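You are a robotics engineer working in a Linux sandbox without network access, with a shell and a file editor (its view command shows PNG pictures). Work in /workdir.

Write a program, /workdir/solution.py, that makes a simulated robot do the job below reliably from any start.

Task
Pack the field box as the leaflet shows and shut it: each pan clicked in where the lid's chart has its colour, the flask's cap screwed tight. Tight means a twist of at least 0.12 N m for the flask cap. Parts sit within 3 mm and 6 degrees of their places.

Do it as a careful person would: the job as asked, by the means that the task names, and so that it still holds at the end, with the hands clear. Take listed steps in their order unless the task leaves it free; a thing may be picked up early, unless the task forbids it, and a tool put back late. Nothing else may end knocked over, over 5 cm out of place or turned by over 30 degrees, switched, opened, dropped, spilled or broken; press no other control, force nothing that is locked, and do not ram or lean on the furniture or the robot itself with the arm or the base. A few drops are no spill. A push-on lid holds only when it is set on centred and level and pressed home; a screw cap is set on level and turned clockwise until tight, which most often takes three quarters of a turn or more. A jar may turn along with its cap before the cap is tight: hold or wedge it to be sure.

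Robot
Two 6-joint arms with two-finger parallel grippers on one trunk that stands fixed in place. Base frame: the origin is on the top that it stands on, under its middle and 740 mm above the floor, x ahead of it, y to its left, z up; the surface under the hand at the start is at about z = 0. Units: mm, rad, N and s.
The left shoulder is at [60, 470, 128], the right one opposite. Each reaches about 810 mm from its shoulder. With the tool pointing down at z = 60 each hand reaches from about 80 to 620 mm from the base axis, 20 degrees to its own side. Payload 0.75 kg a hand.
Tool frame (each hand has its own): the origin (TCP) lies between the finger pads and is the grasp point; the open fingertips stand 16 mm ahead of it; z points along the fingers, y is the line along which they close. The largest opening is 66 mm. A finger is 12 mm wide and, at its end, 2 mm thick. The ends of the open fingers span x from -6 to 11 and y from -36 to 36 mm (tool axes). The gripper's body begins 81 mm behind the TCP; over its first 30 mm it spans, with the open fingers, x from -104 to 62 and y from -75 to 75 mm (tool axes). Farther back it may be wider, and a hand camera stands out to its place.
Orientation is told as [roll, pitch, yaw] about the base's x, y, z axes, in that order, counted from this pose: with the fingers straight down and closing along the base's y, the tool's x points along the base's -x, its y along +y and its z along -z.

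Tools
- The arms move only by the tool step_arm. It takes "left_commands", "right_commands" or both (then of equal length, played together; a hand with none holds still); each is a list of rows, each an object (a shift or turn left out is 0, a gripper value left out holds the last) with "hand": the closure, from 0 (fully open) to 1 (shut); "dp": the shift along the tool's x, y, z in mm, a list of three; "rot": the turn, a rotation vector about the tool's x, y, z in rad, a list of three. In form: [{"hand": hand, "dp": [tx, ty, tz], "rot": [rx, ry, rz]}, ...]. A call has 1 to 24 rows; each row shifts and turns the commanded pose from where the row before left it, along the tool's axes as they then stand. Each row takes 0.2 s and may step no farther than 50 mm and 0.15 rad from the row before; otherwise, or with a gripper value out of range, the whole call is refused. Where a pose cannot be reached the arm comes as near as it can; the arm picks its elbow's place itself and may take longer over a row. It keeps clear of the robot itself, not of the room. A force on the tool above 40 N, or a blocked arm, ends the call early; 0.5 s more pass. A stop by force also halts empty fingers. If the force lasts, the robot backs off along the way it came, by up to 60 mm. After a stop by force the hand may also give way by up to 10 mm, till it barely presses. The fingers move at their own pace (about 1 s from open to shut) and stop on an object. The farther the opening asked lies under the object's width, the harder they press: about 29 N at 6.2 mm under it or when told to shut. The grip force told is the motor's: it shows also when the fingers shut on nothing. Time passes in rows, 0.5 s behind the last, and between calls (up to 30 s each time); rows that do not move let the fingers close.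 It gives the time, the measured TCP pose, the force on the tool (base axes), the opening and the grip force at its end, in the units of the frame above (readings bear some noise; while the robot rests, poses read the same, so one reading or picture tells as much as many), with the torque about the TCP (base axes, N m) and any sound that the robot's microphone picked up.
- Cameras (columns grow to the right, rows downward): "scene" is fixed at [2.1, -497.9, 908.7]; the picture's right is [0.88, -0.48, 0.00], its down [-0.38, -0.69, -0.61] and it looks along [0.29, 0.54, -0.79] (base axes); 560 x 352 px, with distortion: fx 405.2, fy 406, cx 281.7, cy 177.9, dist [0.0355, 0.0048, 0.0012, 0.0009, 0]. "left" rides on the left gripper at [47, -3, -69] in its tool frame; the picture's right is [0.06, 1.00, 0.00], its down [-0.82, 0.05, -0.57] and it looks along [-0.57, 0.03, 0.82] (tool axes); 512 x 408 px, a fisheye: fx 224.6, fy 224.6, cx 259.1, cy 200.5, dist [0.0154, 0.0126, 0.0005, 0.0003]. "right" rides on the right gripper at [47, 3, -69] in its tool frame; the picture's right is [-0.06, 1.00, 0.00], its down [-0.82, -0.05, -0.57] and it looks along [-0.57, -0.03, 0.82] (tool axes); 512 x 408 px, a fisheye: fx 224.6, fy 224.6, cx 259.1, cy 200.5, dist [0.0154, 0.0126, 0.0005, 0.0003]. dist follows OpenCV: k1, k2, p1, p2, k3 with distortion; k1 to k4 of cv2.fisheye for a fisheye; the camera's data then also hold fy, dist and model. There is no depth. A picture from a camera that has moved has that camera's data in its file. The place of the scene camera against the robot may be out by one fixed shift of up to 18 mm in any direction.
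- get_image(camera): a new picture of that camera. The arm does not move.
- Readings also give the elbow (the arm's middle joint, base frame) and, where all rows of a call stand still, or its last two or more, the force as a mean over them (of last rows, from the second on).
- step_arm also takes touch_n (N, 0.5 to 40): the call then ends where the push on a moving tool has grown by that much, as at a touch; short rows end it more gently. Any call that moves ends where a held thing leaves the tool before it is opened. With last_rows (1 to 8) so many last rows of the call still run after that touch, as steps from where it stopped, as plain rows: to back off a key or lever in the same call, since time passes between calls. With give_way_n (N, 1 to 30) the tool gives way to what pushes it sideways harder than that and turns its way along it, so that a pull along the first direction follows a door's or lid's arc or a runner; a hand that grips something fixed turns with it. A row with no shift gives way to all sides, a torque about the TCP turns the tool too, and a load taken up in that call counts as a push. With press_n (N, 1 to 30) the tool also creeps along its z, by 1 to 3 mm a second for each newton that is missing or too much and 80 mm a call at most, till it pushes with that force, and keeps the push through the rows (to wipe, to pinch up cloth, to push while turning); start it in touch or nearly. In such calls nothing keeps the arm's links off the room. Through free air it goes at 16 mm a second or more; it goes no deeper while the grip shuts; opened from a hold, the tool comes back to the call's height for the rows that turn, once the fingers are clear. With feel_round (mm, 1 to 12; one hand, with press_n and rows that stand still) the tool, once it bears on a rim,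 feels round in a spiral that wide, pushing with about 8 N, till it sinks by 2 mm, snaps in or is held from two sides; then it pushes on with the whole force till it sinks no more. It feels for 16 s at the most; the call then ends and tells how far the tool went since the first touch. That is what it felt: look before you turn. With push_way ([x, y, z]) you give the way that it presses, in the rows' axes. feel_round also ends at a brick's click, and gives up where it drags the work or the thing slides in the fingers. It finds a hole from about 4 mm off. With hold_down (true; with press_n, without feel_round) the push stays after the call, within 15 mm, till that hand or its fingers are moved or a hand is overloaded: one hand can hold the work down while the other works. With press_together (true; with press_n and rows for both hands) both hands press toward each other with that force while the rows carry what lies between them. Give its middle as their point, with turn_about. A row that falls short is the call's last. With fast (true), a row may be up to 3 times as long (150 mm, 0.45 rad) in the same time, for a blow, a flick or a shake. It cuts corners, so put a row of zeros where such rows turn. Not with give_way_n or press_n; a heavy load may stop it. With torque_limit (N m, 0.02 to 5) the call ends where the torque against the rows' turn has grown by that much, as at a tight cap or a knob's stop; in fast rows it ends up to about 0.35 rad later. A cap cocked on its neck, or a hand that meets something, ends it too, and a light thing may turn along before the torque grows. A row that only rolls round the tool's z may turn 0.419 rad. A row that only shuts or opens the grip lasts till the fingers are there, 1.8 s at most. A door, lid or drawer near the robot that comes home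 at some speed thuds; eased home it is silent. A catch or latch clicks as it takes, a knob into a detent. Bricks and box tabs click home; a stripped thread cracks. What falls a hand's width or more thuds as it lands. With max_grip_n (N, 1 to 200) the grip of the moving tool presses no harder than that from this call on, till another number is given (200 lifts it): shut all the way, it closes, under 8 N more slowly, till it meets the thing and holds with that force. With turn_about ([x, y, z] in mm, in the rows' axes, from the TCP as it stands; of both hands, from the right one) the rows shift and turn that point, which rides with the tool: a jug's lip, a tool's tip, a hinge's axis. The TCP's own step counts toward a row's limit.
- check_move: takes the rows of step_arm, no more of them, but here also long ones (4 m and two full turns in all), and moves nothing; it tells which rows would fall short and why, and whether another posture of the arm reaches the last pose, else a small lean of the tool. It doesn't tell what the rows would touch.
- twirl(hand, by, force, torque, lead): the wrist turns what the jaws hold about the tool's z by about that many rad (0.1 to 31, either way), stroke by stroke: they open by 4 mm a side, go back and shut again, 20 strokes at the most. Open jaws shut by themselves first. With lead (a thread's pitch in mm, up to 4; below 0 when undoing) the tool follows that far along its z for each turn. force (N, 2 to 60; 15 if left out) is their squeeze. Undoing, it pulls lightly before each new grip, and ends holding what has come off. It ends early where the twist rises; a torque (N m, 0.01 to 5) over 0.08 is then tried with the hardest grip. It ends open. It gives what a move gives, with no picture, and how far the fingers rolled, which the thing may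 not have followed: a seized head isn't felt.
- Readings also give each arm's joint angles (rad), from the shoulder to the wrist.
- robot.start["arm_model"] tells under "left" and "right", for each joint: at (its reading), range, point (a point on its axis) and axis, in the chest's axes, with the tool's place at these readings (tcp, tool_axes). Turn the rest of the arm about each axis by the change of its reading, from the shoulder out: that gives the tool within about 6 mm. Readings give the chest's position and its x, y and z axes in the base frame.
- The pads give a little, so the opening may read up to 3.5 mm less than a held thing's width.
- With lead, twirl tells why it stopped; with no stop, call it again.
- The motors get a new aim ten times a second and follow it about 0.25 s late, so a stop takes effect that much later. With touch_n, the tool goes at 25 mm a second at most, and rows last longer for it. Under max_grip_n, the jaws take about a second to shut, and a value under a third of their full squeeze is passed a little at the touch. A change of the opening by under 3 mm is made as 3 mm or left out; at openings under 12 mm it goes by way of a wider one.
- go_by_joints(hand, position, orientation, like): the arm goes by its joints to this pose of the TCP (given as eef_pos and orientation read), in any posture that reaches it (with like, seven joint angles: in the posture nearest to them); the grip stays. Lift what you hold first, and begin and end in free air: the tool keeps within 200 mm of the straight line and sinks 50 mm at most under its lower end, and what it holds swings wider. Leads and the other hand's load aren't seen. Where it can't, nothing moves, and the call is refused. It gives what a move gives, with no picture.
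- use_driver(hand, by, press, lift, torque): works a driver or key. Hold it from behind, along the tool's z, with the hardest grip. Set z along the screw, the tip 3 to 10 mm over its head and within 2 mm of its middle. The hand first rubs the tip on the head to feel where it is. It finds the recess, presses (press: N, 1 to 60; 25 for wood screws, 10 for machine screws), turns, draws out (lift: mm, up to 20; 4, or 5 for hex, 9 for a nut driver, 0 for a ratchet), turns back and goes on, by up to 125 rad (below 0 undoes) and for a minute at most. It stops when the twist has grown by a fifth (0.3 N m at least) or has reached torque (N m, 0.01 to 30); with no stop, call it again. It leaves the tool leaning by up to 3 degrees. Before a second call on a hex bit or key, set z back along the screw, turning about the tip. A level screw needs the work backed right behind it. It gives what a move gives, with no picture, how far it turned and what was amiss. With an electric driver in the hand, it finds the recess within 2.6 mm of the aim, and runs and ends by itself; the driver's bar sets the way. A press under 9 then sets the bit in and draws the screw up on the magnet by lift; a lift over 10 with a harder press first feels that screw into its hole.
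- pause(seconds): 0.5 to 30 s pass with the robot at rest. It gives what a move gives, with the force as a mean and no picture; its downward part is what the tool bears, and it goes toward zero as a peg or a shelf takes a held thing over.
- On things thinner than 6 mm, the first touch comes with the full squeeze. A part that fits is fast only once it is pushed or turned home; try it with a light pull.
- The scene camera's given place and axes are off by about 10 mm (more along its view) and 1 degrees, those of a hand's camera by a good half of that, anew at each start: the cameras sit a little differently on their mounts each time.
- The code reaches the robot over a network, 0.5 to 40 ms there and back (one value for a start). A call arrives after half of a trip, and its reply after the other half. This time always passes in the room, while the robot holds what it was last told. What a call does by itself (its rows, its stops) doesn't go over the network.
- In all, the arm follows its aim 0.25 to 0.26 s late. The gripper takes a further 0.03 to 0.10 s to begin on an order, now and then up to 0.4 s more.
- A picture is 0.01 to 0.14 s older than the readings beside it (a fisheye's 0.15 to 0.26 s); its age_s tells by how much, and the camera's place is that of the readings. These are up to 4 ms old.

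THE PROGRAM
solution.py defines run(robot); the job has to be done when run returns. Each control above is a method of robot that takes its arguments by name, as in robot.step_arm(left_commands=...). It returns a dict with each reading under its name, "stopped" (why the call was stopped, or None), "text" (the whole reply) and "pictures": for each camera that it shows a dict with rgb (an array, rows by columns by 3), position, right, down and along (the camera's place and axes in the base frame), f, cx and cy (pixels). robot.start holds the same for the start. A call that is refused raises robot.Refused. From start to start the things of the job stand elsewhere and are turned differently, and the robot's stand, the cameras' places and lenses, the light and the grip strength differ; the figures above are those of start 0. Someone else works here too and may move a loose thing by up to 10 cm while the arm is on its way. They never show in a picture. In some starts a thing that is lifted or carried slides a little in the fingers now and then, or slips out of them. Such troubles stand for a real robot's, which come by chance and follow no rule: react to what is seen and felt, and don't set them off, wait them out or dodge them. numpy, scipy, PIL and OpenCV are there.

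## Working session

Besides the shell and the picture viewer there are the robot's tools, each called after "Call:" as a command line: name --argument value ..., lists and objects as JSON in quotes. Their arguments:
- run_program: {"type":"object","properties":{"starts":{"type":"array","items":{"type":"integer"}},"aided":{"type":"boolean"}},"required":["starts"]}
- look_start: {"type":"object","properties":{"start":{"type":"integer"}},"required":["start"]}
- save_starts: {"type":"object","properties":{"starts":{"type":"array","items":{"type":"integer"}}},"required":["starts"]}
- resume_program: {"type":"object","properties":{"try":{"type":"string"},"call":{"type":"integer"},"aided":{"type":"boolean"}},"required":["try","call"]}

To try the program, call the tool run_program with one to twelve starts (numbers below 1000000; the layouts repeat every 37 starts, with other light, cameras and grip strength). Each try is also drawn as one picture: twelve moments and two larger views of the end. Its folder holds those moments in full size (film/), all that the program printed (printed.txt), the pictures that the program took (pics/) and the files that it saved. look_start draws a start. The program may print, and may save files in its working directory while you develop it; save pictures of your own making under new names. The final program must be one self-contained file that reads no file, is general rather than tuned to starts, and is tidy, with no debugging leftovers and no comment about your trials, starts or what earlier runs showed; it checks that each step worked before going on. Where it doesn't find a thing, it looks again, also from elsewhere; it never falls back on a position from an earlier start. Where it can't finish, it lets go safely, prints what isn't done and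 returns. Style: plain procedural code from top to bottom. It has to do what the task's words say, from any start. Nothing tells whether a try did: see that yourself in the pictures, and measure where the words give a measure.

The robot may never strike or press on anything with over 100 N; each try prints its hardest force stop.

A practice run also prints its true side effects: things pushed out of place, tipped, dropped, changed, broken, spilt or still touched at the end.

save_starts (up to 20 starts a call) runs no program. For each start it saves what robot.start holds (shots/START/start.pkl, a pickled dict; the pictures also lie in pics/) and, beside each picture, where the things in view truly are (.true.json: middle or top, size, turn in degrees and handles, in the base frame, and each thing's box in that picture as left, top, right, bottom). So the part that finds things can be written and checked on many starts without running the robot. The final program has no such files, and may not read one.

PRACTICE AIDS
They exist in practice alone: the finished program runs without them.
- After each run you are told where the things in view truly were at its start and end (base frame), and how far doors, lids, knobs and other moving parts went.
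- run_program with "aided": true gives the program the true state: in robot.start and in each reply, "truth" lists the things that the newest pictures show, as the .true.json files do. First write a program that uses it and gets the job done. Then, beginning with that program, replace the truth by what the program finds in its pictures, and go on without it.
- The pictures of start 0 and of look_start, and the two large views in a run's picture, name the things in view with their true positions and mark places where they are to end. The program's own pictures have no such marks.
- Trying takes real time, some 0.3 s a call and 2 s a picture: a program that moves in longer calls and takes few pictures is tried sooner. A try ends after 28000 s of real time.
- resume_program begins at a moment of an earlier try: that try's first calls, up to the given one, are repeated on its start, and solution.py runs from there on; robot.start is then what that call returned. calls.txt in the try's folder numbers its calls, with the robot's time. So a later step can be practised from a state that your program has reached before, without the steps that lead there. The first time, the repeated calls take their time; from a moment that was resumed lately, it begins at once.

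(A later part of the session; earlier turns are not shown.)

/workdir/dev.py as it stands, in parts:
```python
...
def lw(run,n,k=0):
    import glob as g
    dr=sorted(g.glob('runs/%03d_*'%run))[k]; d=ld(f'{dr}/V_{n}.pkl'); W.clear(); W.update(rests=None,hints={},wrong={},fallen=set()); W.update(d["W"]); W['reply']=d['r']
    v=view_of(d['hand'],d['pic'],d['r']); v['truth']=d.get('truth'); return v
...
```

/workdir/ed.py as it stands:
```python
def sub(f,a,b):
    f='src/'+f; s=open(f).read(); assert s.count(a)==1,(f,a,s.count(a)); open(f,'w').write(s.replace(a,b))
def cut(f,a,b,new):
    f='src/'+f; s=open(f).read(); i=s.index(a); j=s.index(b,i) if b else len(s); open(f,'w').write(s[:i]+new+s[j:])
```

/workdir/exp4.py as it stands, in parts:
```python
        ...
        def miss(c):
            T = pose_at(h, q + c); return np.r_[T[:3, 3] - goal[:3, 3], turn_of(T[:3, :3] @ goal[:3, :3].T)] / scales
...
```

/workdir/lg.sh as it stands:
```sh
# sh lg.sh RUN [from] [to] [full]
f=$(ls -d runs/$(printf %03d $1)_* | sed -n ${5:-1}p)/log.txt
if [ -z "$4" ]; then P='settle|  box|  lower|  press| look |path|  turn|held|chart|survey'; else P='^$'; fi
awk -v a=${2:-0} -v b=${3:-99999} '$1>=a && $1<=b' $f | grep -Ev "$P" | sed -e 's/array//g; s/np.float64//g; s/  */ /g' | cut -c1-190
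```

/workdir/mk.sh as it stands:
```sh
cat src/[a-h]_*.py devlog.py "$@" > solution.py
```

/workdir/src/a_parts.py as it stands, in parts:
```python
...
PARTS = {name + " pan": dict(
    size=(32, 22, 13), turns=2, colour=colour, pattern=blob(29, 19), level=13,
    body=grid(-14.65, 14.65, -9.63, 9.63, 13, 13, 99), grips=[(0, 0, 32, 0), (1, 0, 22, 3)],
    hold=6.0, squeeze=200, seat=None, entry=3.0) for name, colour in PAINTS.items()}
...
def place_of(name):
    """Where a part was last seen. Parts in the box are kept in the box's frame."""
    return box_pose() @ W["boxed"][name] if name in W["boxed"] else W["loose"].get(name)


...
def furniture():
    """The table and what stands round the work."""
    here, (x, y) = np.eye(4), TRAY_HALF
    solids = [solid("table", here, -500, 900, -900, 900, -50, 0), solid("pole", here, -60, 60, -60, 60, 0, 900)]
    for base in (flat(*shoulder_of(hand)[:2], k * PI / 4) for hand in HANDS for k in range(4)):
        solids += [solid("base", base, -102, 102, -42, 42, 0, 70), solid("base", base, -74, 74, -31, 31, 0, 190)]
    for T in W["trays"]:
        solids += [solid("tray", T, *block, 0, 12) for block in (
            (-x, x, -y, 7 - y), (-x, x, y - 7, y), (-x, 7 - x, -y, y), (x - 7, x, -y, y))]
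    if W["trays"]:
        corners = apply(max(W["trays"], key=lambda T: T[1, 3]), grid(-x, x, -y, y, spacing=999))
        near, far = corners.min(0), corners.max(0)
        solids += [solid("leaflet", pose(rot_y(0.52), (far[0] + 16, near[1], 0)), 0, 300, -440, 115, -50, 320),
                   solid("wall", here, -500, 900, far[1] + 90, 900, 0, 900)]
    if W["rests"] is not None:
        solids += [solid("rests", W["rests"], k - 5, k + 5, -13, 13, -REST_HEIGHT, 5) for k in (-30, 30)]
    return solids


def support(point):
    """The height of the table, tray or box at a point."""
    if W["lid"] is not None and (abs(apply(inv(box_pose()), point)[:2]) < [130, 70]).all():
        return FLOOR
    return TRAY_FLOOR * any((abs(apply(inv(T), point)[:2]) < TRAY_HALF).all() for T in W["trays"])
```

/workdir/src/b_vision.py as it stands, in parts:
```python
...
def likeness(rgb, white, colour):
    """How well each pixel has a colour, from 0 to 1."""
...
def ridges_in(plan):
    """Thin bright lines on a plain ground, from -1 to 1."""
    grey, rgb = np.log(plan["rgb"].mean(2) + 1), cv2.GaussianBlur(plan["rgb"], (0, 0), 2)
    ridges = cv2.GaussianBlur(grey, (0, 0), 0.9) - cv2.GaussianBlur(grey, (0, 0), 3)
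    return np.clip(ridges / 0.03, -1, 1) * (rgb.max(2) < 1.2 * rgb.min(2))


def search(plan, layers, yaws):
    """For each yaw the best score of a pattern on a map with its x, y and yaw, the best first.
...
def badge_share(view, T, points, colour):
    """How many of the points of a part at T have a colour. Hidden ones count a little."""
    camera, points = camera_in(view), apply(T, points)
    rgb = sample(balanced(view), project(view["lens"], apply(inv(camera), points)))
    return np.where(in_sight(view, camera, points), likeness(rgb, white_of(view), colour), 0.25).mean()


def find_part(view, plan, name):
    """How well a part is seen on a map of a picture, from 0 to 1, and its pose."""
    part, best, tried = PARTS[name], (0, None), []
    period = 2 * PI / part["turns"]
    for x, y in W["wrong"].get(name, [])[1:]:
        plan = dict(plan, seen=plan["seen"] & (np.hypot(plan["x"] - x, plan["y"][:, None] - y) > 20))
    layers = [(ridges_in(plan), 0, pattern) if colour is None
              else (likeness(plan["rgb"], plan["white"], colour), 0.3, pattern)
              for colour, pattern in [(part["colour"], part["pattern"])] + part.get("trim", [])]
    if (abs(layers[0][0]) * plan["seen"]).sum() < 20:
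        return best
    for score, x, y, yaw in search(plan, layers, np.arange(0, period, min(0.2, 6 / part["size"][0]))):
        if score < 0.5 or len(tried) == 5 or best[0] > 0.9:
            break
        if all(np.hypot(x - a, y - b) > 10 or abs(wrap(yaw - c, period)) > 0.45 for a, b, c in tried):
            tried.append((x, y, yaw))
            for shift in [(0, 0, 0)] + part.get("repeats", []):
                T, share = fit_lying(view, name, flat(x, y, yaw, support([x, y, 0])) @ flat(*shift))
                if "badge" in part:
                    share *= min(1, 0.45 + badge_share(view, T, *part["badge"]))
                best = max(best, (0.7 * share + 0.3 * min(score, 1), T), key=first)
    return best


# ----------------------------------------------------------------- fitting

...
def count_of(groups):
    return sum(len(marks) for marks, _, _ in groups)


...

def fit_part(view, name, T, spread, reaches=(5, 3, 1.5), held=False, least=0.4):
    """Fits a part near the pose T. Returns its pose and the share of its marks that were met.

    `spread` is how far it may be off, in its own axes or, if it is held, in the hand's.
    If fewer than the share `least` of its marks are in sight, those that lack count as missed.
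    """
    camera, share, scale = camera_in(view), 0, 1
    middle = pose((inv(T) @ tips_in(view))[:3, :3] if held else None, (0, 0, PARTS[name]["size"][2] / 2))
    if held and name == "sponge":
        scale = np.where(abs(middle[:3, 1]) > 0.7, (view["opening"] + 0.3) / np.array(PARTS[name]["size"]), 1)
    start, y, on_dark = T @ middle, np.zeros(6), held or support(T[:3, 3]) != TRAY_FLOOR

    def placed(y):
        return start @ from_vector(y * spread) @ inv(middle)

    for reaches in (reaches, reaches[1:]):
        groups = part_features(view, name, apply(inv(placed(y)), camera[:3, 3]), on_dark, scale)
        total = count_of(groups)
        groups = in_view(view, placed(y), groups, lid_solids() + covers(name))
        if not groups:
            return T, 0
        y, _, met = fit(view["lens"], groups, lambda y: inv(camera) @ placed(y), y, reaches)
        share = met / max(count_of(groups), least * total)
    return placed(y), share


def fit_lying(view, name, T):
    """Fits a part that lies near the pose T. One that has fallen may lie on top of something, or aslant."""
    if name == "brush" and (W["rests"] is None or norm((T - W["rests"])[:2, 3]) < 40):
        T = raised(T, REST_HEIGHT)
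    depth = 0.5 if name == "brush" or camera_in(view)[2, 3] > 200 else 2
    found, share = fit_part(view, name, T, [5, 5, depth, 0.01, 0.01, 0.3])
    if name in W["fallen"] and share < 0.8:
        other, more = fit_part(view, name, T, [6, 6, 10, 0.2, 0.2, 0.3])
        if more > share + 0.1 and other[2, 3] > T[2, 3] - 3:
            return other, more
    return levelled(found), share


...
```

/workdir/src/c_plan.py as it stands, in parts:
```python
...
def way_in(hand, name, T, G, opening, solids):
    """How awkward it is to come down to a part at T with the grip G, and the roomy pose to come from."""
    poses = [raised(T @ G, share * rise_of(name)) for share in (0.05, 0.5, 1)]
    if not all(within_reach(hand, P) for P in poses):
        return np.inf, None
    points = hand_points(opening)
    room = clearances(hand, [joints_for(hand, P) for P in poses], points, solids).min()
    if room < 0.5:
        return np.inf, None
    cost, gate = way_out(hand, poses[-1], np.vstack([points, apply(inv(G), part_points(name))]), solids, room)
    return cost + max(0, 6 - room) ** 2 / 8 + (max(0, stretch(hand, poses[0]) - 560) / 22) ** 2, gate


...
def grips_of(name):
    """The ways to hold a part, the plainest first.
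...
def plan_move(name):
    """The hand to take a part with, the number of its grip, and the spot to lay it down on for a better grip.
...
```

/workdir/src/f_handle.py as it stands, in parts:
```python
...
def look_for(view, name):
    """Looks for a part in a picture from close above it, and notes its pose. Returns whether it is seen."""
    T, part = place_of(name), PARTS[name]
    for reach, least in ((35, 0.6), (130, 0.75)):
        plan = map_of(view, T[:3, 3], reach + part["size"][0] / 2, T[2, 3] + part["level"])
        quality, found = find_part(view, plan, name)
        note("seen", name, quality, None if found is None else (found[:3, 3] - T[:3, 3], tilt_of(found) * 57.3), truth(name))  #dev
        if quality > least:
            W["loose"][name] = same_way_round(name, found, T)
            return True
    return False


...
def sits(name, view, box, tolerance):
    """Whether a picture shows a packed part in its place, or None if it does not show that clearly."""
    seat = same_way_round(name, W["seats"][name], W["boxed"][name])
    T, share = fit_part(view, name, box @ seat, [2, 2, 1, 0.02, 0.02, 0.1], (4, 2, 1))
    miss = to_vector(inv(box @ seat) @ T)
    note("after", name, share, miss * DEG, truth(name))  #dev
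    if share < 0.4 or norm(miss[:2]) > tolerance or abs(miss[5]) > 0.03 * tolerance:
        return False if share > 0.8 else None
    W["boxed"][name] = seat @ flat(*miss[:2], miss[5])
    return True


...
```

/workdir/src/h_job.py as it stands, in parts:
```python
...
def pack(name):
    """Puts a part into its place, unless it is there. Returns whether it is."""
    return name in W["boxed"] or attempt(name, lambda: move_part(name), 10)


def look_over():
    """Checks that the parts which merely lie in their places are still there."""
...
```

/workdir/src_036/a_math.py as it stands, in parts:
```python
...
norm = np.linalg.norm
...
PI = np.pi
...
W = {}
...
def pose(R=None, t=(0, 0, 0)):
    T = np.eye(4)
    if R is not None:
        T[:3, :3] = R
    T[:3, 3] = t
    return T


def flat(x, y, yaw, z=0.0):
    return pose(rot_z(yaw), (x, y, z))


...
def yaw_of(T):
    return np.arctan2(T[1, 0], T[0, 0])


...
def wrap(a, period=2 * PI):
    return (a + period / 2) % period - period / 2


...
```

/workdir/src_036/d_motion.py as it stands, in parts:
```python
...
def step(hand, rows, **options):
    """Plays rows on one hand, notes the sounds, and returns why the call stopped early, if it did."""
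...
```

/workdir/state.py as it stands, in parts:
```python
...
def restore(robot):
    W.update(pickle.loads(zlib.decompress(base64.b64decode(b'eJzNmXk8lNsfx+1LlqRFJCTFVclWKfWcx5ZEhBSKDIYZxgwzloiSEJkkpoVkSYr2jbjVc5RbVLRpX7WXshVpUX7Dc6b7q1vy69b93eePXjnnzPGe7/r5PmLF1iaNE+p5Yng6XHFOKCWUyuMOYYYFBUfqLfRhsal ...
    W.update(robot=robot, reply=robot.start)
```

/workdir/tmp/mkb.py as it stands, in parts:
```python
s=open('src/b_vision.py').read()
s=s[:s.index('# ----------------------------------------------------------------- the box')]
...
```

View /workdir/tmp/o.png

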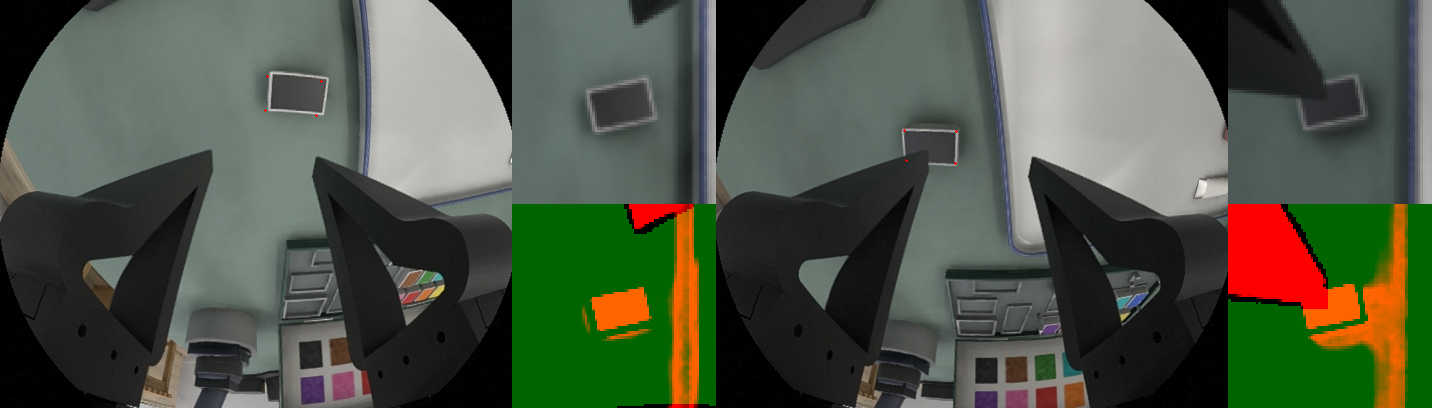

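```bash
cd /workdir && rm -rf src_038 && cp -r src src_038 && cat tmp/det.py && (time python tmp/det.py 1.0 insert brush tube flask cap sponge eraser "black pan" "lemon pan" > tmp/det_before.txt) 2>&1 | grep real; cat > tmp/e.py <<'E'
from ed import *
sub('b_vision.py','''reaches=(5, 3, 1.5), held=False, least=0.4):''','''reaches=(5, 3, 1.5), held=False, least=0.4, doubt=0.0):''')
sub('b_vision.py','''If fewer than the share `least` of its marks are in sight, those that lack count as missed.''','''If fewer than the share `least` of its marks are in sight, each that lacks counts as `doubt`.''')
sub('b_vision.py','''        share = met / max(count_of(groups), least * total)
''','''        lacking = max(0, least * total - count_of(groups))
        share = (met + doubt * lacking) / (count_of(groups) + lacking)
''')
sub('b_vision.py','''[5, 5, depth, 0.01, 0.01, 0.3])''','''[5, 5, depth, 0.01, 0.01, 0.3], least=1, doubt=0.5)''')
sub('b_vision.py','''[6, 6, 10, 0.2, 0.2, 0.3])''','''[6, 6, 10, 0.2, 0.2, 0.3], least=1, doubt=0.5)''')
cut('b_vision.py','def find_part(view, plan, name):','# ----------------------------------------------------------------- fitting','''def find_part(view, plan, name, guesses=()):
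    """How well a part is seen on a map of a picture, or at a guessed x, y and yaw, from 0 to 1, and its pose."""
    part, best, tried = PARTS[name], (0, None), []
    period = 2 * PI / part["turns"]
    for x, y in W["wrong"].get(name, [])[1:]:
        plan = dict(plan, seen=plan["seen"] & (np.hypot(plan["x"] - x, plan["y"][:, None] - y) > 20))
    layers = [(ridges_in(plan), 0, pattern) if colour is None
              else (likeness(plan["rgb"], plan["white"], colour), 0.3, pattern)
              for colour, pattern in [(part["colour"], part["pattern"])] + part.get("trim", [])]
    if (abs(layers[0][0]) * plan["seen"]).sum() < 20:
        return best
    for score, x, y, yaw in search(plan, layers, np.arange(0, period, min(0.2, 6 / part["size"][0]))):
        if score > 0.5 and all(np.hypot(x - a, y - b) > 10 or abs(wrap(yaw - c, period)) > 0.45 for _, a, b, c in tried):
            tried.append((score, x, y, yaw))
    for score, x, y, yaw in tried[:5] + [(0.2, *guess) for guess in guesses]:
        for shift in [(0, 0, 0)] + part.get("repeats", []):
            T, share = fit_lying(view, name, flat(x, y, yaw, support([x, y, 0])) @ flat(*shift))
            if "badge" in part:
                share *= min(1, 0.45 + badge_share(view, T, *part["badge"]))
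            best = max(best, (0.7 * share + 0.3 * min(score, 1), T), key=first)
        if best[0] > 0.9:
            break
    return best


''')
sub('f_handle.py','''find_part(view, plan, name)''','''find_part(view, plan, name, [(*T[:2, 3], yaw_of(T))])''')
sub('a_parts.py','far[1] + 90','far[1] + 140')
sub('c_plan.py','''    if room < 0.5:
        return np.inf, None
''','''    if room < -2.5:
        return np.inf, None
''')
sub('c_plan.py','''    return cost + max(0, 6 - room) ** 2 / 8 + (max''','''    cost += max(0, 6 - room) ** 2 / 8 + 6 * max(0, 0.5 - room)
    return cost + (max''')
sub('f_handle.py','''    if share < 0.4 or norm(miss[:2]) > tolerance''','''    if share < (0.7 if name == "insert" else 0.4) or norm(miss[:2]) > tolerance''')
E
python tmp/e.py; cat ed.py; (time python tmp/det.py 1.0 insert brush tube flask cap sponge eraser "black pan" "lemon pan" > tmp/det_after.txt) 2>&1 | grep real; cut -c1-260 tmp/det_before.txt; echo; cut -c1-260 tmp/det_after.txt
```

```text
exec(open('dev.py').read())
import sys
note=lambda *a:None
BLUR=float(sys.argv[1]); names=sys.argv[2:] or list(PARTS)
res={}
for run,last,ns in ((32,11,(0,1,2,3)),(33,11,(0,1,2,3)),(34,11,(0,1,2,3)),(35,39,(0,1,2,3,11,12,19))):
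    lw(run,last); S=dict(W)
    for n in ns:
        v=lw(run,n); W.update({k:S[k] for k in ('state','left','right','lid','trays','loose')}); W['rests']=None
        plan=map_of(v,camera_in(v)[:3,3],220,16)
        for name in names:
            if name not in W['loose']: continue
            P=W['loose'][name]
            q,T=find_part(v,plan,name)
            ok=T is not None and norm((T-P)[:2,3])<12 and (PARTS[name]['turns']>1 or abs(wrap(yaw_of(T)-yaw_of(P)))<.5)
            r=res.setdefault(name,{}).setdefault(run,[0,0])
            if ok:
                r[0]=max(r[0],q)
                p2=dict(plan,seen=plan['seen']&(np.hypot(plan['x']-P[0,3],plan['y'][:,None]-P[1,3])>PARTS[name]['size'][0]/2+10))
                q,T=find_part(v,p2,name)
            r[1]=max(r[1],q)
for k,r in res.items(): print('%-16s'%k,' '.join('%.2f/%.2f'%tuple(x) for x in r.values()))
real	1m36.033s
def sub(f,a,b):
    f='src/'+f; s=open(f).read(); assert s.count(a)==1,(f,a,s.count(a)); open(f,'w').write(s.replace(a,b))
def cut(f,a,b,new):
    f='src/'+f; s=open(f).read(); i=s.index(a); j=s.index(b,i) if b else len(s); open(f,'w').write(s[:i]+new+s[j:])
real	1m27.441s
insert           0.97/0.26 0.00/0.98 0.88/0.42
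brush            0.92/0.00 0.00/0.96 0.92/0.00
tube             1.00/0.55 1.00/0.63 1.00/0.58
flask            0.86/0.00 0.88/0.00 0.81/0.00
cap              1.00/0.34 1.00/0.62 0.99/0.51
sponge           0.79/0.00 0.96/0.00 0.82/0.00
eraser           0.99/0.00 0.99/0.00 0.93/0.00
black pan        0.92/0.56 0.98/0.48 0.96/0.50
lemon pan        1.00/0.00 1.00/0.00

insert           0.94/0.26 0.00/0.87 0.88/0.42
brush            0.92/0.00 0.00/0.96 0.92/0.00
tube             1.00/0.55 1.00/0.63 1.00/0.58
flask            0.86/0.00 0.88/0.00 0.81/0.00
cap              1.00/0.34 1.00/0.62 0.99/0.51
sponge           0.79/0.00 0.96/0.00 0.82/0.00
eraser           0.99/0.00 0.99/0.00 0.93/0.00
black pan        0.92/0.54 0.98/0.48 0.96/0.50
lemon pan        1.00/0.00 1.00/0.00
```

```bash
cd /workdir && cat > tmp/a.py <<'E'
exec(open('dev.py').read())
for n in (107,108,109):
    v=lw(38,n,0); look_for(v,'insert'); print(place_of('insert')[:3,3])
v=lw(38,59,2); print(look_for(v,'black pan'))
v=lw(38,92,0); look_for(v,'tube')
t=time.time(); h,i,spot=plan_move('tube'); print(time.time()-t, grips_of('tube')[i])
E
python tmp/a.py | sed -e 's/array//g; s/np.float64//g; s/  */ /g'; cat res.py; cat tmp/r1.py
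```

```text
seen insert 0.935 (([ 1.24, -2.98, -0.91]), (0.0)) None
[ 264.35 -267.64 3.1 ]
seen insert 0.95 (([ 1.2 , 44. , 0.39]), (0.0)) None
[ 264.32 -267.58 3.38]
seen insert 0.97 (([-0.01, -0.14, -0.24]), (0.0)) None
[ 264.31 -267.72 3.15]
seen black pan 0.6834374999999999 (([-0.44, -0.5 , -0.29]), (0.0)) None
True
seen tube 0.8803968255112811 (([ 3.74, -3.07, -1.42]), (0.0)) None
plan tube 29.734949464303625 inf ('left', 323) [25.71 0.31 8.93 2.84 -0.07 -0.5 ] [180. -60. 0.]
4.03796911239624 {'cost': (14.99572568450202), 'G': ([[ 0.94, -0. , -0.34, 25.71],
 [-0.09, -0.97, -0.24, 0.31],
 [-0.33, 0.26, -0.91, 8.93],
 [ 0. , 0. , 0. , 1. ]]), 'across': 11, 'start': ([[ 0.94, -0. , -0.34, 25.71],
 [-0.09, -0.97, -0.24, 0.31],
 [-0.33, 0.26, -0.91, 8.93],
 [ 0. , 0. , 0. , 1. ]]), 'span': 11}
# usage: python3 res.py RUN VIEW  -> writes state.py (W as saved with that view) and prints the call number
import sys,glob,pickle,base64,zlib
run,n=int(sys.argv[1]),int(sys.argv[2])
dr=sorted(glob.glob('runs/%03d_*'%run))[int(sys.argv[3]) if len(sys.argv)>3 else 0]; d=pickle.load(open(f'{dr}/V_{n}.pkl','rb'))
w={k:v for k,v in d['W'].items() if k!='truth'}
open('state.py','w').write("\nimport base64, zlib\ndef restore(robot):\n    W.update(pickle.loads(zlib.decompress(base64.b64decode(%r))))\n    W.update(robot=robot, reply=robot.start)\n"%base64.b64encode(zlib.compress(pickle.dumps(w))))
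calls=[l.split() for l in open(dr+'/calls.txt')]
t=d['r']['time']
c=[l for l in calls if l[-1]=='step_arm' or l[-1] in('go_by_joints','pause','twirl')]
c=[l for l in c if abs(float(l[1])-t)<0.051]
print(dr, 'call', c[-1][0] if c else None, 'time', t)

def run(robot):
    restore(robot); W['loose']['tube']=flat(364.95,213,np.radians(-5.1),4.06); print(pack('tube'))
```

```bash
cd /workdir && python res.py 38 91 0 && cat > tmp/r1.py <<'E'

def run(robot):
    restore(robot); print(pack('tube')); print(pack('brush')); print(pack('eraser')); print(pack('insert')); look_over()
E
sh mk.sh state.py tmp/r1.py
```

```text
runs/038_start11 call 554 time 827.1
```

Call:
resume_program --try "runs/038_start11" --call 554 --aided true

```text
start 11: the program ran to its end; ended at 1033 s after 151 calls; force stops 0; side effects: none; picture: runs/039_start11/film.png
truly, at the start (base frame, mm): field box middle [253.0, 40.0, 16.0], turned 2.0 degrees; white gouache tube middle [366.0, 205.0, 12.0], turned -91.0 degrees; water flask middle [362.0, -197.0, 18.0], turned -92.0 degrees; pocket sponge middle [357.0, -347.0, 15.0], turned -87.0 degrees; pink eraser middle [370.0, 260.0, 12.0], turned -4.0 degrees; pocket brush middle [189.0, -267.0, 18.0], turned -92.0 degrees; mixing insert middle [264.0, -269.0, 10.0], turned -92.0 degrees; lemon pan middle [186.0, 255.0, 11.0], turned 91.0 degrees; tangerine pan middle [286.0, 265.0, 11.0], turned -90.0 degrees; vermilion pan middle [101.0, 260.0, 7.0], turned -148.0 degrees; opera pan middle [373.0, 316.0, 11.0], turned -100.0 degrees; mauve pan middle [293.0, 377.0, 11.0], turned -88.0 degrees; azure pan middle [283.0, 209.0, 11.0], turned -93.0 degrees; lagoon pan middle [209.0, 382.0, 11.0], turned -98.0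 degrees; leaf green pan middle [289.0, 321.0, 11.0], turned -86.0 degrees; earth brown pan middle [377.0, 372.0, 11.0], turned -91.0 degrees
truly, at the end (base frame, mm): field box middle [254.0, 43.0, 16.0], turned 3.0 degrees; white gouache tube middle [307.0, 73.0, 13.0], turned 4.0 degrees; water flask middle [356.0, 90.0, 19.0], turned -89.0 degrees; pocket sponge middle [359.0, 37.0, 16.0], turned -178.0 degrees; pink eraser middle [342.0, -6.0, 13.0], turned 3.0 degrees; pocket brush middle [211.0, -11.0, 15.0], turned 3.0 degrees; mixing insert middle [207.0, 55.0, 24.0], turned 3.0 degrees; lemon pan middle [153.0, 78.0, 12.0], turned 2.0 degrees; tangerine pan middle [180.0, 80.0, 12.0], turned -177.0 degrees; vermilion pan middle [207.0, 81.0, 12.0], turned 2.0 degrees; opera pan middle [234.0, 82.0, 12.0], turned -178.0 degrees; mauve pan middle [261.0, 84.0, 12.0], turned -177.0 degrees; azure pan middle [155.0, 29.0, 12.0], turned -178.0 degrees; lagoon pan middle [182.0, 30.0, 12.0], turned 2.0 degrees; leaf green pan middle [209.0, 31.0, 12.0], turned -177.0 degrees; earth brown pan middle [236.0, 32.0, 12.0], turned -177.0 degrees
True
True
True
True
```

```bash
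cd /workdir && sh lg.sh 39 0 9999 full 1 | grep -Ev "settle|path| box " | cut -c1-190 | head -70
```

```text
 827.1 plan tube 20.03 inf ('left', 153) [25.71 0.31 5.93 2.84 -0.07 -0.5 ] [180. -60. 0.]
 845.1 look 92 left [390.08 246.46 51.75]
 845.1 seen tube 0.90 (([ 3.54, -1.91, -1.38]), (0.0)) ([366.0, 205.0, 12.0], -91.0, 5, [3.0, 21.0], ([120.32, 155.92, 12. ]))
 853.3 closed 10.80 10.20
 863.5 look 93 left [211.35 -54.49 50.93]
 863.5 held 0.96 [-3.41 -0.27 -0.46 -0.19 0.08 1.3 ]
 865.8 lower [-0.1 -0.09 2.48 -0.11 0.05 0.14] [-1.39 1.99 0.96]
 867.0 lower [ 0.07 0.06 -0.11 -0.05 0.05 0.11] [-1.69 4.7 2.76]
 870.8 plan tube 2.60 2.60 ('left', 7) [ 8.5 0. 2.5 3.14 -0. 0. ] None
 874.5 look 94 left [214.26 -62.69 49.71]
 874.5 seen tube 0.97 (([ 3.98, 1.63, -2.44]), (0.0)) ([184.0, -61.0, 8.0], -91.0, 5, [-1.0, 17.0], ([ -75.35, -100.19, 8. ]))
 879.4 closed 15.80 10.40
 883.4 look 95 left [233.46 -25.49 60.2 ]
 888.0 look 96 left [305.63 84.88 65.55]
 888.0 held 1.00 [-1.66 -0.2 0.46 -0.47 -0.09 -0.34]
 891.4 look 97 left [307.02 86.17 17.91]
 891.4 held 1.00 [-0.39 0.01 -0.6 -0.38 0.01 -0.29]
 891.4 hover [-0.75 -0.34 9.08 0.27 -0.14 -0.1 ] [10.56 0.25 3.52] ([309.0, 73.0, 25.0], 2.0, 4, [16.0, 34.0], ([56.49, 27.08, 25. ]))
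 893.8 lower [ 0.15 -0.14 1.89 0.39 0.44 -0.12] [-0.05 -0.06 1.53]
 894.9 lower [-0.49 0.94 -2.26 0.86 0.77 0.28] [-0.71 0.84 1.06]
 895.9 look 98 left [305.64 88.14 7.99]
 895.9 held 1.00 [ 0.03 -0.18 0.09 0.05 0.12 0.18]
 895.9 hover [ 0.99 0.71 -0.81 0.97 -0.86 0.38] [10.52 0.4 3.45] ([308.0, 75.0, 15.0], 3.0, 4, [6.0, 25.0], ([55.6 , 29.13, 15. ]))
 898.0 look 99 left [306.28 87.01 10.8 ]
 898.0 held 1.00 [ 0.2 0.09 0.29 -0.09 -0.08 0.02]
 898.0 hover [ 0.21 0.37 2.25 0.17 -0.8 0.02] [10.32 0.3 3.15] ([309.0, 74.0, 18.0], 2.0, 4, [8.0, 28.0], ([56.55, 28.08, 18. ]))
 902.4 look 100 left [282.74 68.85 60.7 ]
 902.4 after tube 0.94 [ 0.57 1.39 -0.35 -0.25 0.18 2.52] ([307.0, 73.0, 13.0], 4.0, 6, [4.0, 22.0], ([54.5 , 27.19, 13. ]))
 902.4 plan brush 0.21 0.21 ('right', 0) [3.5 0. 1.5 0. 3.14 0. ] None
 915.6 look 101 right [ 185.47 -267.86 58.99]
 915.6 seen brush 0.82 (([ 1.25, -0.72, -0.81]), (0.0)) ([189.0, -267.0, 18.0], -92.0, 5, [12.0, 23.0], ([ -81.14, -306.17, 18. ]))
 919.5 closed 9.60 28.10
 923.6 look 102 right [ 218.73 -131.11 76.66]
 925.9 look 103 right [214.4 -9.7 57.66]
 925.9 held 0.92 [ 1.2 0.08 -1.61 -0.04 0.22 0.05]
 928.3 look 104 right [212.48 -7.9 21.52]
 928.3 held 0.92 [ 0.65 -0.05 -0.55 -0.07 0.25 -0.05]
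 928.3 hover [ 1.39 0.42 9.54 0.11 0.13 -0.15] [ 1.63 -0.03 2.45] ([212.0, -11.0, 27.0], 3.0, 5, [20.0, 33.0], ([-44.77, -51.73, 27. ]))
 930.7 lower [ 0.7 0.65 0.18 -0.43 0.46 0.39] [-1.42 -3.27 0.84]
 931.6 look 105 right [212.05 -8.02 13.19]
 931.6 held 0.92 [ 0.39 -0.05 -0.32 -0.02 -0.11 -0.01]
 931.6 hover [ 1.26 0.25 0.36 -0.63 0.5 0.49] [1.25 0.02 2.77] ([212.0, -11.0, 18.0], 3.0, 4, [12.0, 25.0], ([-44.77, -51.73, 18. ]))
 934.7 look 106 right [211.27 -9.46 14.35]
 934.7 held 1.00 [ 0.11 0.03 0.15 -0.01 -0.02 -0.01]
 934.7 hover [ 0.34 -1.34 1.74 -0.28 0.1 0.02] [ 1.14 -0.01 2.61] ([211.0, -12.0, 19.0], 3.0, 4, [13.0, 25.0], ([-45.82, -52.67, 19. ]))
 939.0 look 107 right [210.4 -9.92 61.85]
 939.0 after brush 0.95 [-0.7 -0.1 -2.4 -0.47 -0.04 -0.05] ([211.0, -11.0, 15.0], 3.0, 13, [9.0, 22.0], ([-45.77, -51.68, 15. ]))
 939.0 plan eraser 0.75 0.75 ('left', 4) [ 0. 3.45 7.09 2.13 -2.13 0.19] None
 949.1 look 108 left [387.46 292.32 50.32]
 949.1 seen eraser 0.99 (([ 2.63, 0.08, -0.8 ]), (0.0)) ([370.0, 260.0, 12.0], -4.0, 0, [4.0, 20.0], ([127.2 , 210.63, 12. ]))
 954.7 closed 38.20 12.90
 961.0 look 109 left [333.91 -5.55 195.3 ]
 963.1 look 110 left [342.67 6.74 53.91]
 963.1 held 0.82 [-0.25 -0.83 -0.27 -4.16 0.22 -0.61]
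 967.4 look 111 left [341.18 1.51 21.55]
 967.4 held 1.00 [ 0.03 -0.14 0.08 -1.25 -0.09 0.06]
 967.4 hover [ 0.73 1.15 8.12 -0.85 0.85 0.1 ] [0.16 3.75 8.25] ([343.0, -6.0, 23.0], 3.0, 4, [14.0, 32.0], ([ 86.31, -53.59, 23. ]))
 974.4 lower [ 1.9 -0.62 2.53 -0.76 -0.51 0.1 ] [ 0.07 -0.3 1.62]
 975.5 lower [ 0.39 0.2 -0.82 -0.54 0.16 0.03] [-2. 2.6 0.62]
 976.4 look 112 left [341.15 1.33 14.84]
 976.4 held 1.00 [-0.03 0.11 0.05 0.81 0.41 0.22]
 976.4 hover [0.6 1.19 1.27 0.53 0.85 0.3 ] [0.14 3.76 8.15] ([342.0, -7.0, 17.0], 3.0, 5, [8.0, 26.0], ([ 85.26, -54.54, 17. ]))
 980.6 look 113 left [342.41 1.53 63.96]
 980.6 after eraser 0.98 [ 0.27 -0.33 0.22 -1.7 0.23 0.15] ([342.0, -6.0, 13.0], 3.0, 0, [5.0, 21.0], ([ 85.31, -53.54, 13. ]))
 980.6 plan insert 0.62 0.62 ('right', 0) [3.5 0. 3. 0. 3.14 0. ] None
 995.2 look 114 right [ 262.96 -262.94 59.75]
 995.2 seen insert 0.94 (([ 0.94, -2.66, -1.21]), (0.0)) ([264.0, -269.0, 10.0], -92.0, 0, [4.0, 15.0], ([ -6.34, -312.1 , 10. ]))
 999.2 closed 51.10 27.40
1004.3 look 115 right [268.21 -52.89 88.31]
1007.2 look 116 right [204.98 57.71 72.11]
```

```bash
cd /workdir && sh mk.sh
cat > sm.sh <<'E'
# sh sm.sh RUN : short summary of every try of a run
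for d in runs/$(printf %03d $1)_*; do echo "## $d"; awk '/=====/{if(n)printf "%s:%d ",n,$1-t; t=$1; n=$3} END{print ""}' $d/log.txt; grep -E "TROUBLE|search|strokes| lid |step.*(left the|force|thud|crack|short|block)" $d/log.txt | sed -e 's/array//g; s/np.float64//g; s/  */ /g' | cut -c1-150; grep " seen " $d/log.txt | sed -e 's/array//g; s/np.float64//g; s/  */ /g' | python3 -c "
import sys,re
for l in sys.stdin:
    m=re.search(r'(\d\.\d\d) (None|\(\(\[([^\]]*)\])',l)
    if not m: continue
    d=[float(x) for x in m.group(3).split(',')] if m.group(3) else [99,0,0]
    if float(m.group(1))<0.75 or abs(d[0])+abs(d[1])>16: print(l.strip()[:140])
"; done
E
sh sm.sh 38
```

```text
## runs/038_start11
lemon:45 tangerine:40 vermilion:98 opera:40 mauve:44 azure:35 lagoon:44 leaf:44 earth:42 black:43 flask:38 cap:188 sponge:40 tube:65 brush:62 eraser:45 insert:54 
 80.5 search vermilion pan 0.96 [ 96.92 263.23 -0.03 0. 0. 121.75] ([101.0, 260.0, 7.0], -148.0, 0, [0.0, 13.0], ([-144.23, 225.17, 7. ]))
 186.7 TROUBLE vermilion pan there is no free way for the left arm
 645.9 strokes ((4.73636125445735), 'left', (0.17453292519943295)) [300. 290. 280. 270. 260. 250. 240. 230. 220. 210. 200. 190. 180. 170. 160.]
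 843.8 TROUBLE tube no arm can take the tube to its place
 850.3 TROUBLE tube no arm can take the tube to its place
 854.6 TROUBLE tube no arm can take the tube to its place
 859.9 TROUBLE tube no arm can take the tube to its place
 865.4 TROUBLE tube no arm can take the tube to its place
 870.6 TROUBLE tube no arm can take the tube to its place
 875.8 TROUBLE tube no arm can take the tube to its place
 881.7 TROUBLE tube no arm can take the tube to its place
 887.0 TROUBLE tube no arm can take the tube to its place
 909.5 TROUBLE brush the fingers did not get round the brush
1015.8 seen insert 0.98 (([ 0. , -46.93, -1.01]), (0.0)) ([264.0, -269.0, 10.0], -92.0, 0, [4.0, 15.0], ([ -6.34, -312.1 , 10. ]))
1021.1 seen insert 0.95 (([ 1.2 , 44. , 0.39]), (0.0)) ([264.0, -269.0, 10.0], -92.0, 0, [4.0, 15.0], ([ -6.34, -312.1 , 10. ]))
1026.3 seen insert 0.99 (([ -1.25, -44.12, -0.26]), (0.0)) ([264.0, -269.0, 10.0], -92.0, 0, [4.0, 15.0], ([ -6.34, -312.1 , 10. ]))
## runs/038_start25
lemon:66 tangerine:42 vermilion:35 opera:39 mauve:38 azure:46 lagoon:38 leaf:49 earth:41 black:37 flask:106 cap:193 sponge:42 tube:41 brush:38 eraser:34 insert:50 
 565.8 TROUBLE flask the flask cannot be put in as it is held
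 665.5 strokes ((4.660811539595674), 'left', (0.17453292519943295)) [300. 290. 280. 270. 260. 250. 240. 230. 220. 210. 200. 190. 180. 170. 160.]
1045.6 lid 0.24 ['heard: click']
523.0 seen flask 0.98 (([-22. , -25.84, -0.84]), (0.0)) ([404.0, -167.0, 18.0], -90.0, 0, [4.0, 31.0], ([ 84.75, -270.42, 18. ]))
## runs/038_start7
lemon:75 tangerine:32 vermilion:27 opera:29 mauve:40 azure:36 lagoon:45 leaf:47 earth:35 black:68 flask:52 cap:224 sponge:45 tube:50 brush:50 eraser:43 insert:37 
 434.1 TROUBLE black pan the black pan is not where it was
 447.2 search black pan 0.92 [120.93 282.98 -0.21 0. 0. 166.67] None
 600.9 strokes ((8.691218153301602), 'left', (0.3490658503988659)) [370. 360. 350. 340. 330. 320. 310. 300. 290.]
1044.4 lid 1.02 ['heard: click']
434.1 seen black pan 0.36 (([27.89, 5.19, 3.36]), (0.0)) None
434.1 seen black pan 0.31 (([28.1 , 3.49, 1.83]), (0.0)) None
```

Call:
run_program --starts '[13,4,30,2]' --aided true

```text
start 13: the program ran to its end; ended at 1132 s after 794 calls; force stops 0; side effects: fb tube broken; picture: runs/040_start13/film.png
truly, at the start (base frame, mm): field box middle [291.0, 44.0, 16.0], turned 162.0 degrees; white gouache tube middle [384.0, 227.0, 12.0], turned -87.0 degrees; water flask middle [344.0, -185.0, 18.0], turned -95.0 degrees; pocket sponge middle [330.0, -335.0, 15.0], turned -90.0 degrees; pink eraser middle [384.0, 282.0, 12.0], turned 0.0 degrees; pocket brush middle [167.0, -245.0, 18.0], turned -95.0 degrees; mixing insert middle [242.0, -252.0, 10.0], turned -95.0 degrees; lemon pan middle [113.0, 295.0, 7.0], turned 137.0 degrees; tangerine pan middle [300.0, 282.0, 11.0], turned -86.0 degrees; vermilion pan middle [210.0, 232.0, 11.0], turned 179.0 degrees; opera pan middle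 [384.0, 338.0, 11.0], turned -96.0 degrees; mauve pan middle [300.0, 394.0, 11.0], turned -84.0 degrees; azure pan middle [300.0, 226.0, 11.0], turned -89.0 degrees; lagoon pan middle [216.0, 394.0, 11.0], turned -94.0 degrees; leaf green pan middle [300.0, 338.0, 11.0], turned -82.0 degrees; earth brown pan middle [384.0, 394.0, 11.0], turned -87.0 degrees
truly, at the end (base frame, mm): field box middle [292.0, 45.0, 16.0], turned 162.0 degrees; white gouache tube middle [229.0, 39.0, 13.0], turned 163.0 degrees; water flask middle [181.0, 38.0, 19.0], turned 70.0 degrees; pocket sponge middle [199.0, 90.0, 16.0], turned -19.0 degrees; pink eraser middle [228.0, 123.0, 13.0], turned 161.0 degrees; pocket brush middle [350.0, 81.0, 15.0], turned 162.0 degrees; mixing insert middle [331.0, 16.0, 24.0], turned -19.0 degrees; lemon pan middle [375.0, -24.0, 12.0], turned 161.0 degrees; tangerine pan middle [349.0, -16.0, 12.0], turned 161.0 degrees; vermilion pan middle [323.0, -7.0, 12.0], turned 161.0 degrees; opera pan middle [298.0, 1.0, 12.0], turned 161.0 degrees; mauve pan middle [272.0, 10.0, 12.0], turned 161.0 degrees; azure pan middle [391.0, 23.0, 12.0], turned -18.0 degrees; lagoon pan middle [365.0, 31.0, 12.0], turned 161.0 degrees; leaf green pan middle [339.0, 40.0, 12.0], turned 161.0 degrees; earth brown pan middle [314.0, 49.0, 12.0], turned 162.0 degrees
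lemon pan: the lemon pan did not click in
eraser: the box was lost from sight
The box is packed and shut.

start 4: the program ran to its end; ended at 3603 s after 1899 calls; force stops 0; side effects: none; picture: runs/040_start4/film.png
truly, at the start (base frame, mm): field box middle [247.0, 43.0, 16.0], turned 18.0 degrees; white gouache tube middle [384.0, 227.0, 12.0], turned -87.0 degrees; water flask middle [360.0, -196.0, 18.0], turned -85.0 degrees; pocket sponge middle [372.0, -346.0, 15.0], turned -80.0 degrees; pink eraser middle [384.0, 282.0, 12.0], turned 0.0 degrees; pocket brush middle [196.0, -285.0, 18.0], turned -85.0 degrees; mixing insert middle [271.0, -279.0, 10.0], turned -85.0 degrees; lemon pan middle [205.0, 298.0, 11.0], turned -37.0 degrees; tangerine pan middle [300.0, 282.0, 11.0], turned -86.0 degrees; vermilion pan middle [114.0, 319.0, 7.0], turned 29.0 degrees; opera pan middle [384.0, 338.0, 11.0], turned -96.0 degrees; mauve pan middle [300.0, 394.0, 11.0], turned -84.0 degrees; azure pan middle [300.0, 226.0, 11.0], turned -89.0 degrees; lagoon pan middle [216.0, 394.0, 11.0], turned -94.0 degrees; leaf green pan middle [300.0, 338.0, 11.0], turned -82.0 degrees; earth brown pan middle [384.0, 394.0, 11.0], turned -87.0 degrees
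truly, at the end (base frame, mm): field box middle [248.0, 43.0, 16.0], turned 18.0 degrees; white gouache tube middle [293.0, 87.0, 13.0], turned 16.0 degrees; water flask middle [212.0, -88.0, 14.0], turned -87.0 degrees; pocket sponge middle [350.0, 62.0, 16.0], turned 18.0 degrees; pink eraser middle [344.0, 18.0, 13.0], turned 18.0 degrees; pocket brush middle [220.0, -21.0, 15.0], turned 18.0 degrees; mixing insert middle [200.0, 43.0, 24.0], turned 18.0 degrees; lemon pan middle [140.0, 50.0, 12.0], turned -162.0 degrees; tangerine pan middle [166.0, 59.0, 12.0], turned -162.0 degrees; vermilion pan middle [191.0, 67.0, 12.0], turned 17.0 degrees; opera pan middle [217.0, 75.0, 12.0], turned -163.0 degrees; mauve pan middle [243.0, 84.0, 12.0], turned -162.0 degrees; azure pan middle [155.0, 3.0, 12.0], turned -162.0 degrees; lagoon pan middle [181.0, 11.0, 12.0], turned 18.0 degrees; leaf green pan middle [207.0, 19.0, 12.0], turned -163.0 degrees; earth brown pan middle [233.0, 28.0, 12.0], turned -162.0 degrees
cap: the cap does not go into its place
cap: the cap is not where it was
cap: the cap was not found
cap: the cap was not found
cap: the cap was not found
cap: the cap was not found
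cap: the cap was not found
cap: the cap was not found
cap: the cap was not found
cap: the cap was not found
flask: the flask is not where it was
flask: the flask was not found
flask: the flask was not found
flask: the flask was not found
flask: the flask was not found
flask: the flask was not found
flask: the flask was not found
flask: the flask was not found
flask: the flask was not found
flask: the flask was not found
Not done: screwing the cap tight, packing the flask, packing the cap, shutting the lid

start 30: the program ran to its end; ended at 1080 s after 784 calls; force stops 0; side effects: none; picture: runs/040_start30/film.png
truly, at the start (base frame, mm): field box middle [266.0, 30.0, 16.0], turned 18.0 degrees; white gouache tube middle [443.0, 272.0, 12.0], turned -86.0 degrees; water flask middle [396.0, -150.0, 18.0], turned -87.0 degrees; pocket sponge middle [405.0, -300.0, 15.0], turned -82.0 degrees; pink eraser middle [442.0, 327.0, 12.0], turned 1.0 degrees; pocket brush middle [230.0, -235.0, 18.0], turned -87.0 degrees; mixing insert middle [306.0, -231.0, 10.0], turned -87.0 degrees; lemon pan middle [267.0, 278.0, 11.0], turned -176.0 degrees; tangerine pan middle [358.0, 325.0, 11.0], turned -85.0 degrees; vermilion pan middle [192.0, 394.0, 7.0], turned -113.0 degrees; opera pan middle [441.0, 383.0, 11.0], turned -95.0 degrees; mauve pan middle [356.0, 437.0, 11.0], turned -83.0 degrees; azure pan middle [359.0, 269.0, 11.0], turned -88.0 degrees; lagoon pan middle [272.0, 436.0, 11.0], turned -93.0 degrees; leaf green pan middle [357.0, 381.0, 11.0], turned -81.0 degrees; earth brown pan middle [440.0, 439.0, 11.0], turned -86.0 degrees
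truly, at the end (base frame, mm): field box middle [269.0, 29.0, 16.0], turned 19.0 degrees; white gouache tube middle [313.0, 72.0, 13.0], turned 18.0 degrees; water flask middle [354.0, 102.0, 19.0], turned -73.0 degrees; pocket sponge middle [372.0, 51.0, 16.0], turned 19.0 degrees; pink eraser middle [366.0, 4.0, 13.0], turned 18.0 degrees; pocket brush middle [243.0, -35.0, 15.0], turned 19.0 degrees; mixing insert middle [221.0, 29.0, 24.0], turned 19.0 degrees; lemon pan middle [161.0, 35.0, 12.0], turned -162.0 degrees; tangerine pan middle [187.0, 43.0, 12.0], turned -161.0 degrees; vermilion pan middle [212.0, 52.0, 12.0], turned -162.0 degrees; opera pan middle [238.0, 61.0, 12.0], turned -161.0 degrees; mauve pan middle [264.0, 69.0, 12.0], turned -162.0 degrees; azure pan middle [177.0, -13.0, 12.0], turned -162.0 degrees; lagoon pan middle [203.0, -4.0, 12.0], turned -162.0 degrees; leaf green pan middle [228.0, 5.0, 12.0], turned -162.0 degrees; earth brown pan middle [254.0, 13.0, 12.0], turned -161.0 degrees
truly, parts that move: field box lid turns from 0 (shut) to 108 (open) degrees: 108 at the start, 108 to 108 on the way, 108 at the end
The box is packed and shut.

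start 2: the program ran to its end; ended at 3703 s after 1934 calls; force stops 0; side effects: none; picture: runs/040_start2/film.png
truly, at the start (base frame, mm): field box middle [310.0, 81.0, 16.0], turned -93.0 degrees; white gouache tube middle [434.0, 277.0, 12.0], turned -87.0 degrees; water flask middle [410.0, -139.0, 18.0], turned -84.0 degrees; pocket sponge middle [424.0, -288.0, 15.0], turned -79.0 degrees; pink eraser middle [434.0, 332.0, 12.0], turned 0.0 degrees; pocket brush middle [247.0, -230.0, 18.0], turned -84.0 degrees; mixing insert middle [322.0, -222.0, 10.0], turned -84.0 degrees; lemon pan middle [165.0, 390.0, 7.0], turned 3.0 degrees; tangerine pan middle [350.0, 332.0, 11.0], turned -86.0 degrees; vermilion pan middle [175.0, 303.0, 7.0], turned 5.0 degrees; opera pan middle [434.0, 388.0, 11.0], turned -96.0 degrees; mauve pan middle [350.0, 444.0, 11.0], turned -84.0 degrees; azure pan middle [350.0, 276.0, 11.0], turned -89.0 degrees; lagoon pan middle [266.0, 444.0, 11.0], turned -94.0 degrees; leaf green pan middle [350.0, 388.0, 11.0], turned -82.0 degrees; earth brown pan middle [434.0, 444.0, 11.0], turned -87.0 degrees
truly, at the end (base frame, mm): field box middle [313.0, 79.0, 16.0], turned -92.0 degrees; white gouache tube middle [337.0, 21.0, 13.0], turned -93.0 degrees; water flask middle [185.0, 4.0, 14.0], turned 120.0 degrees; pocket sponge middle [297.0, -25.0, 16.0], turned -92.0 degrees; pink eraser middle [256.0, -3.0, 13.0], turned -92.0 degrees; pocket brush middle [262.0, 127.0, 15.0], turned -92.0 degrees; mixing insert middle [331.0, 124.0, 24.0], turned -92.0 degrees; lemon pan middle [357.0, 177.0, 12.0], turned -92.0 degrees; tangerine pan middle [356.0, 150.0, 12.0], turned -92.0 degrees; vermilion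 pan middle [355.0, 123.0, 12.0], turned 88.0 degrees; opera pan middle [354.0, 97.0, 12.0], turned -92.0 degrees; mauve pan middle [353.0, 70.0, 12.0], turned -93.0 degrees; azure pan middle [307.0, 179.0, 12.0], turned -92.0 degrees; lagoon pan middle [306.0, 152.0, 12.0], turned -92.0 degrees; leaf green pan middle [305.0, 125.0, 12.0], turned -92.0 degrees; earth brown pan middle [304.0, 99.0, 12.0], turned -92.0 degrees
lemon pan: the fingers did not get round the lemon pan
lemon pan: the fingers did not get round the lemon pan
lemon pan: the fingers did not get round the lemon pan
lemon pan: the fingers did not get round the lemon pan
lemon pan: the fingers did not get round the lemon pan
cap: the cap does not go into its place
cap: the cap is not where it was
cap: the cap is not where it was
cap: the cap was not found
cap: the cap is not where it was
cap: the cap was not found
cap: the cap is not where it was
cap: the cap is not where it was
cap: the cap was not found
cap: the cap was not found
flask: the flask is not where it was
flask: the flask was not found
flask: the flask was not found
flask: the flask was not found
flask: the flask was not found
flask: the flask was not found
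flask: the flask was not found
flask: the flask was not found
flask: the flask was not found
flask: the flask was not found
Not done: screwing the cap tight, packing the flask, packing the cap, shutting the lid
```

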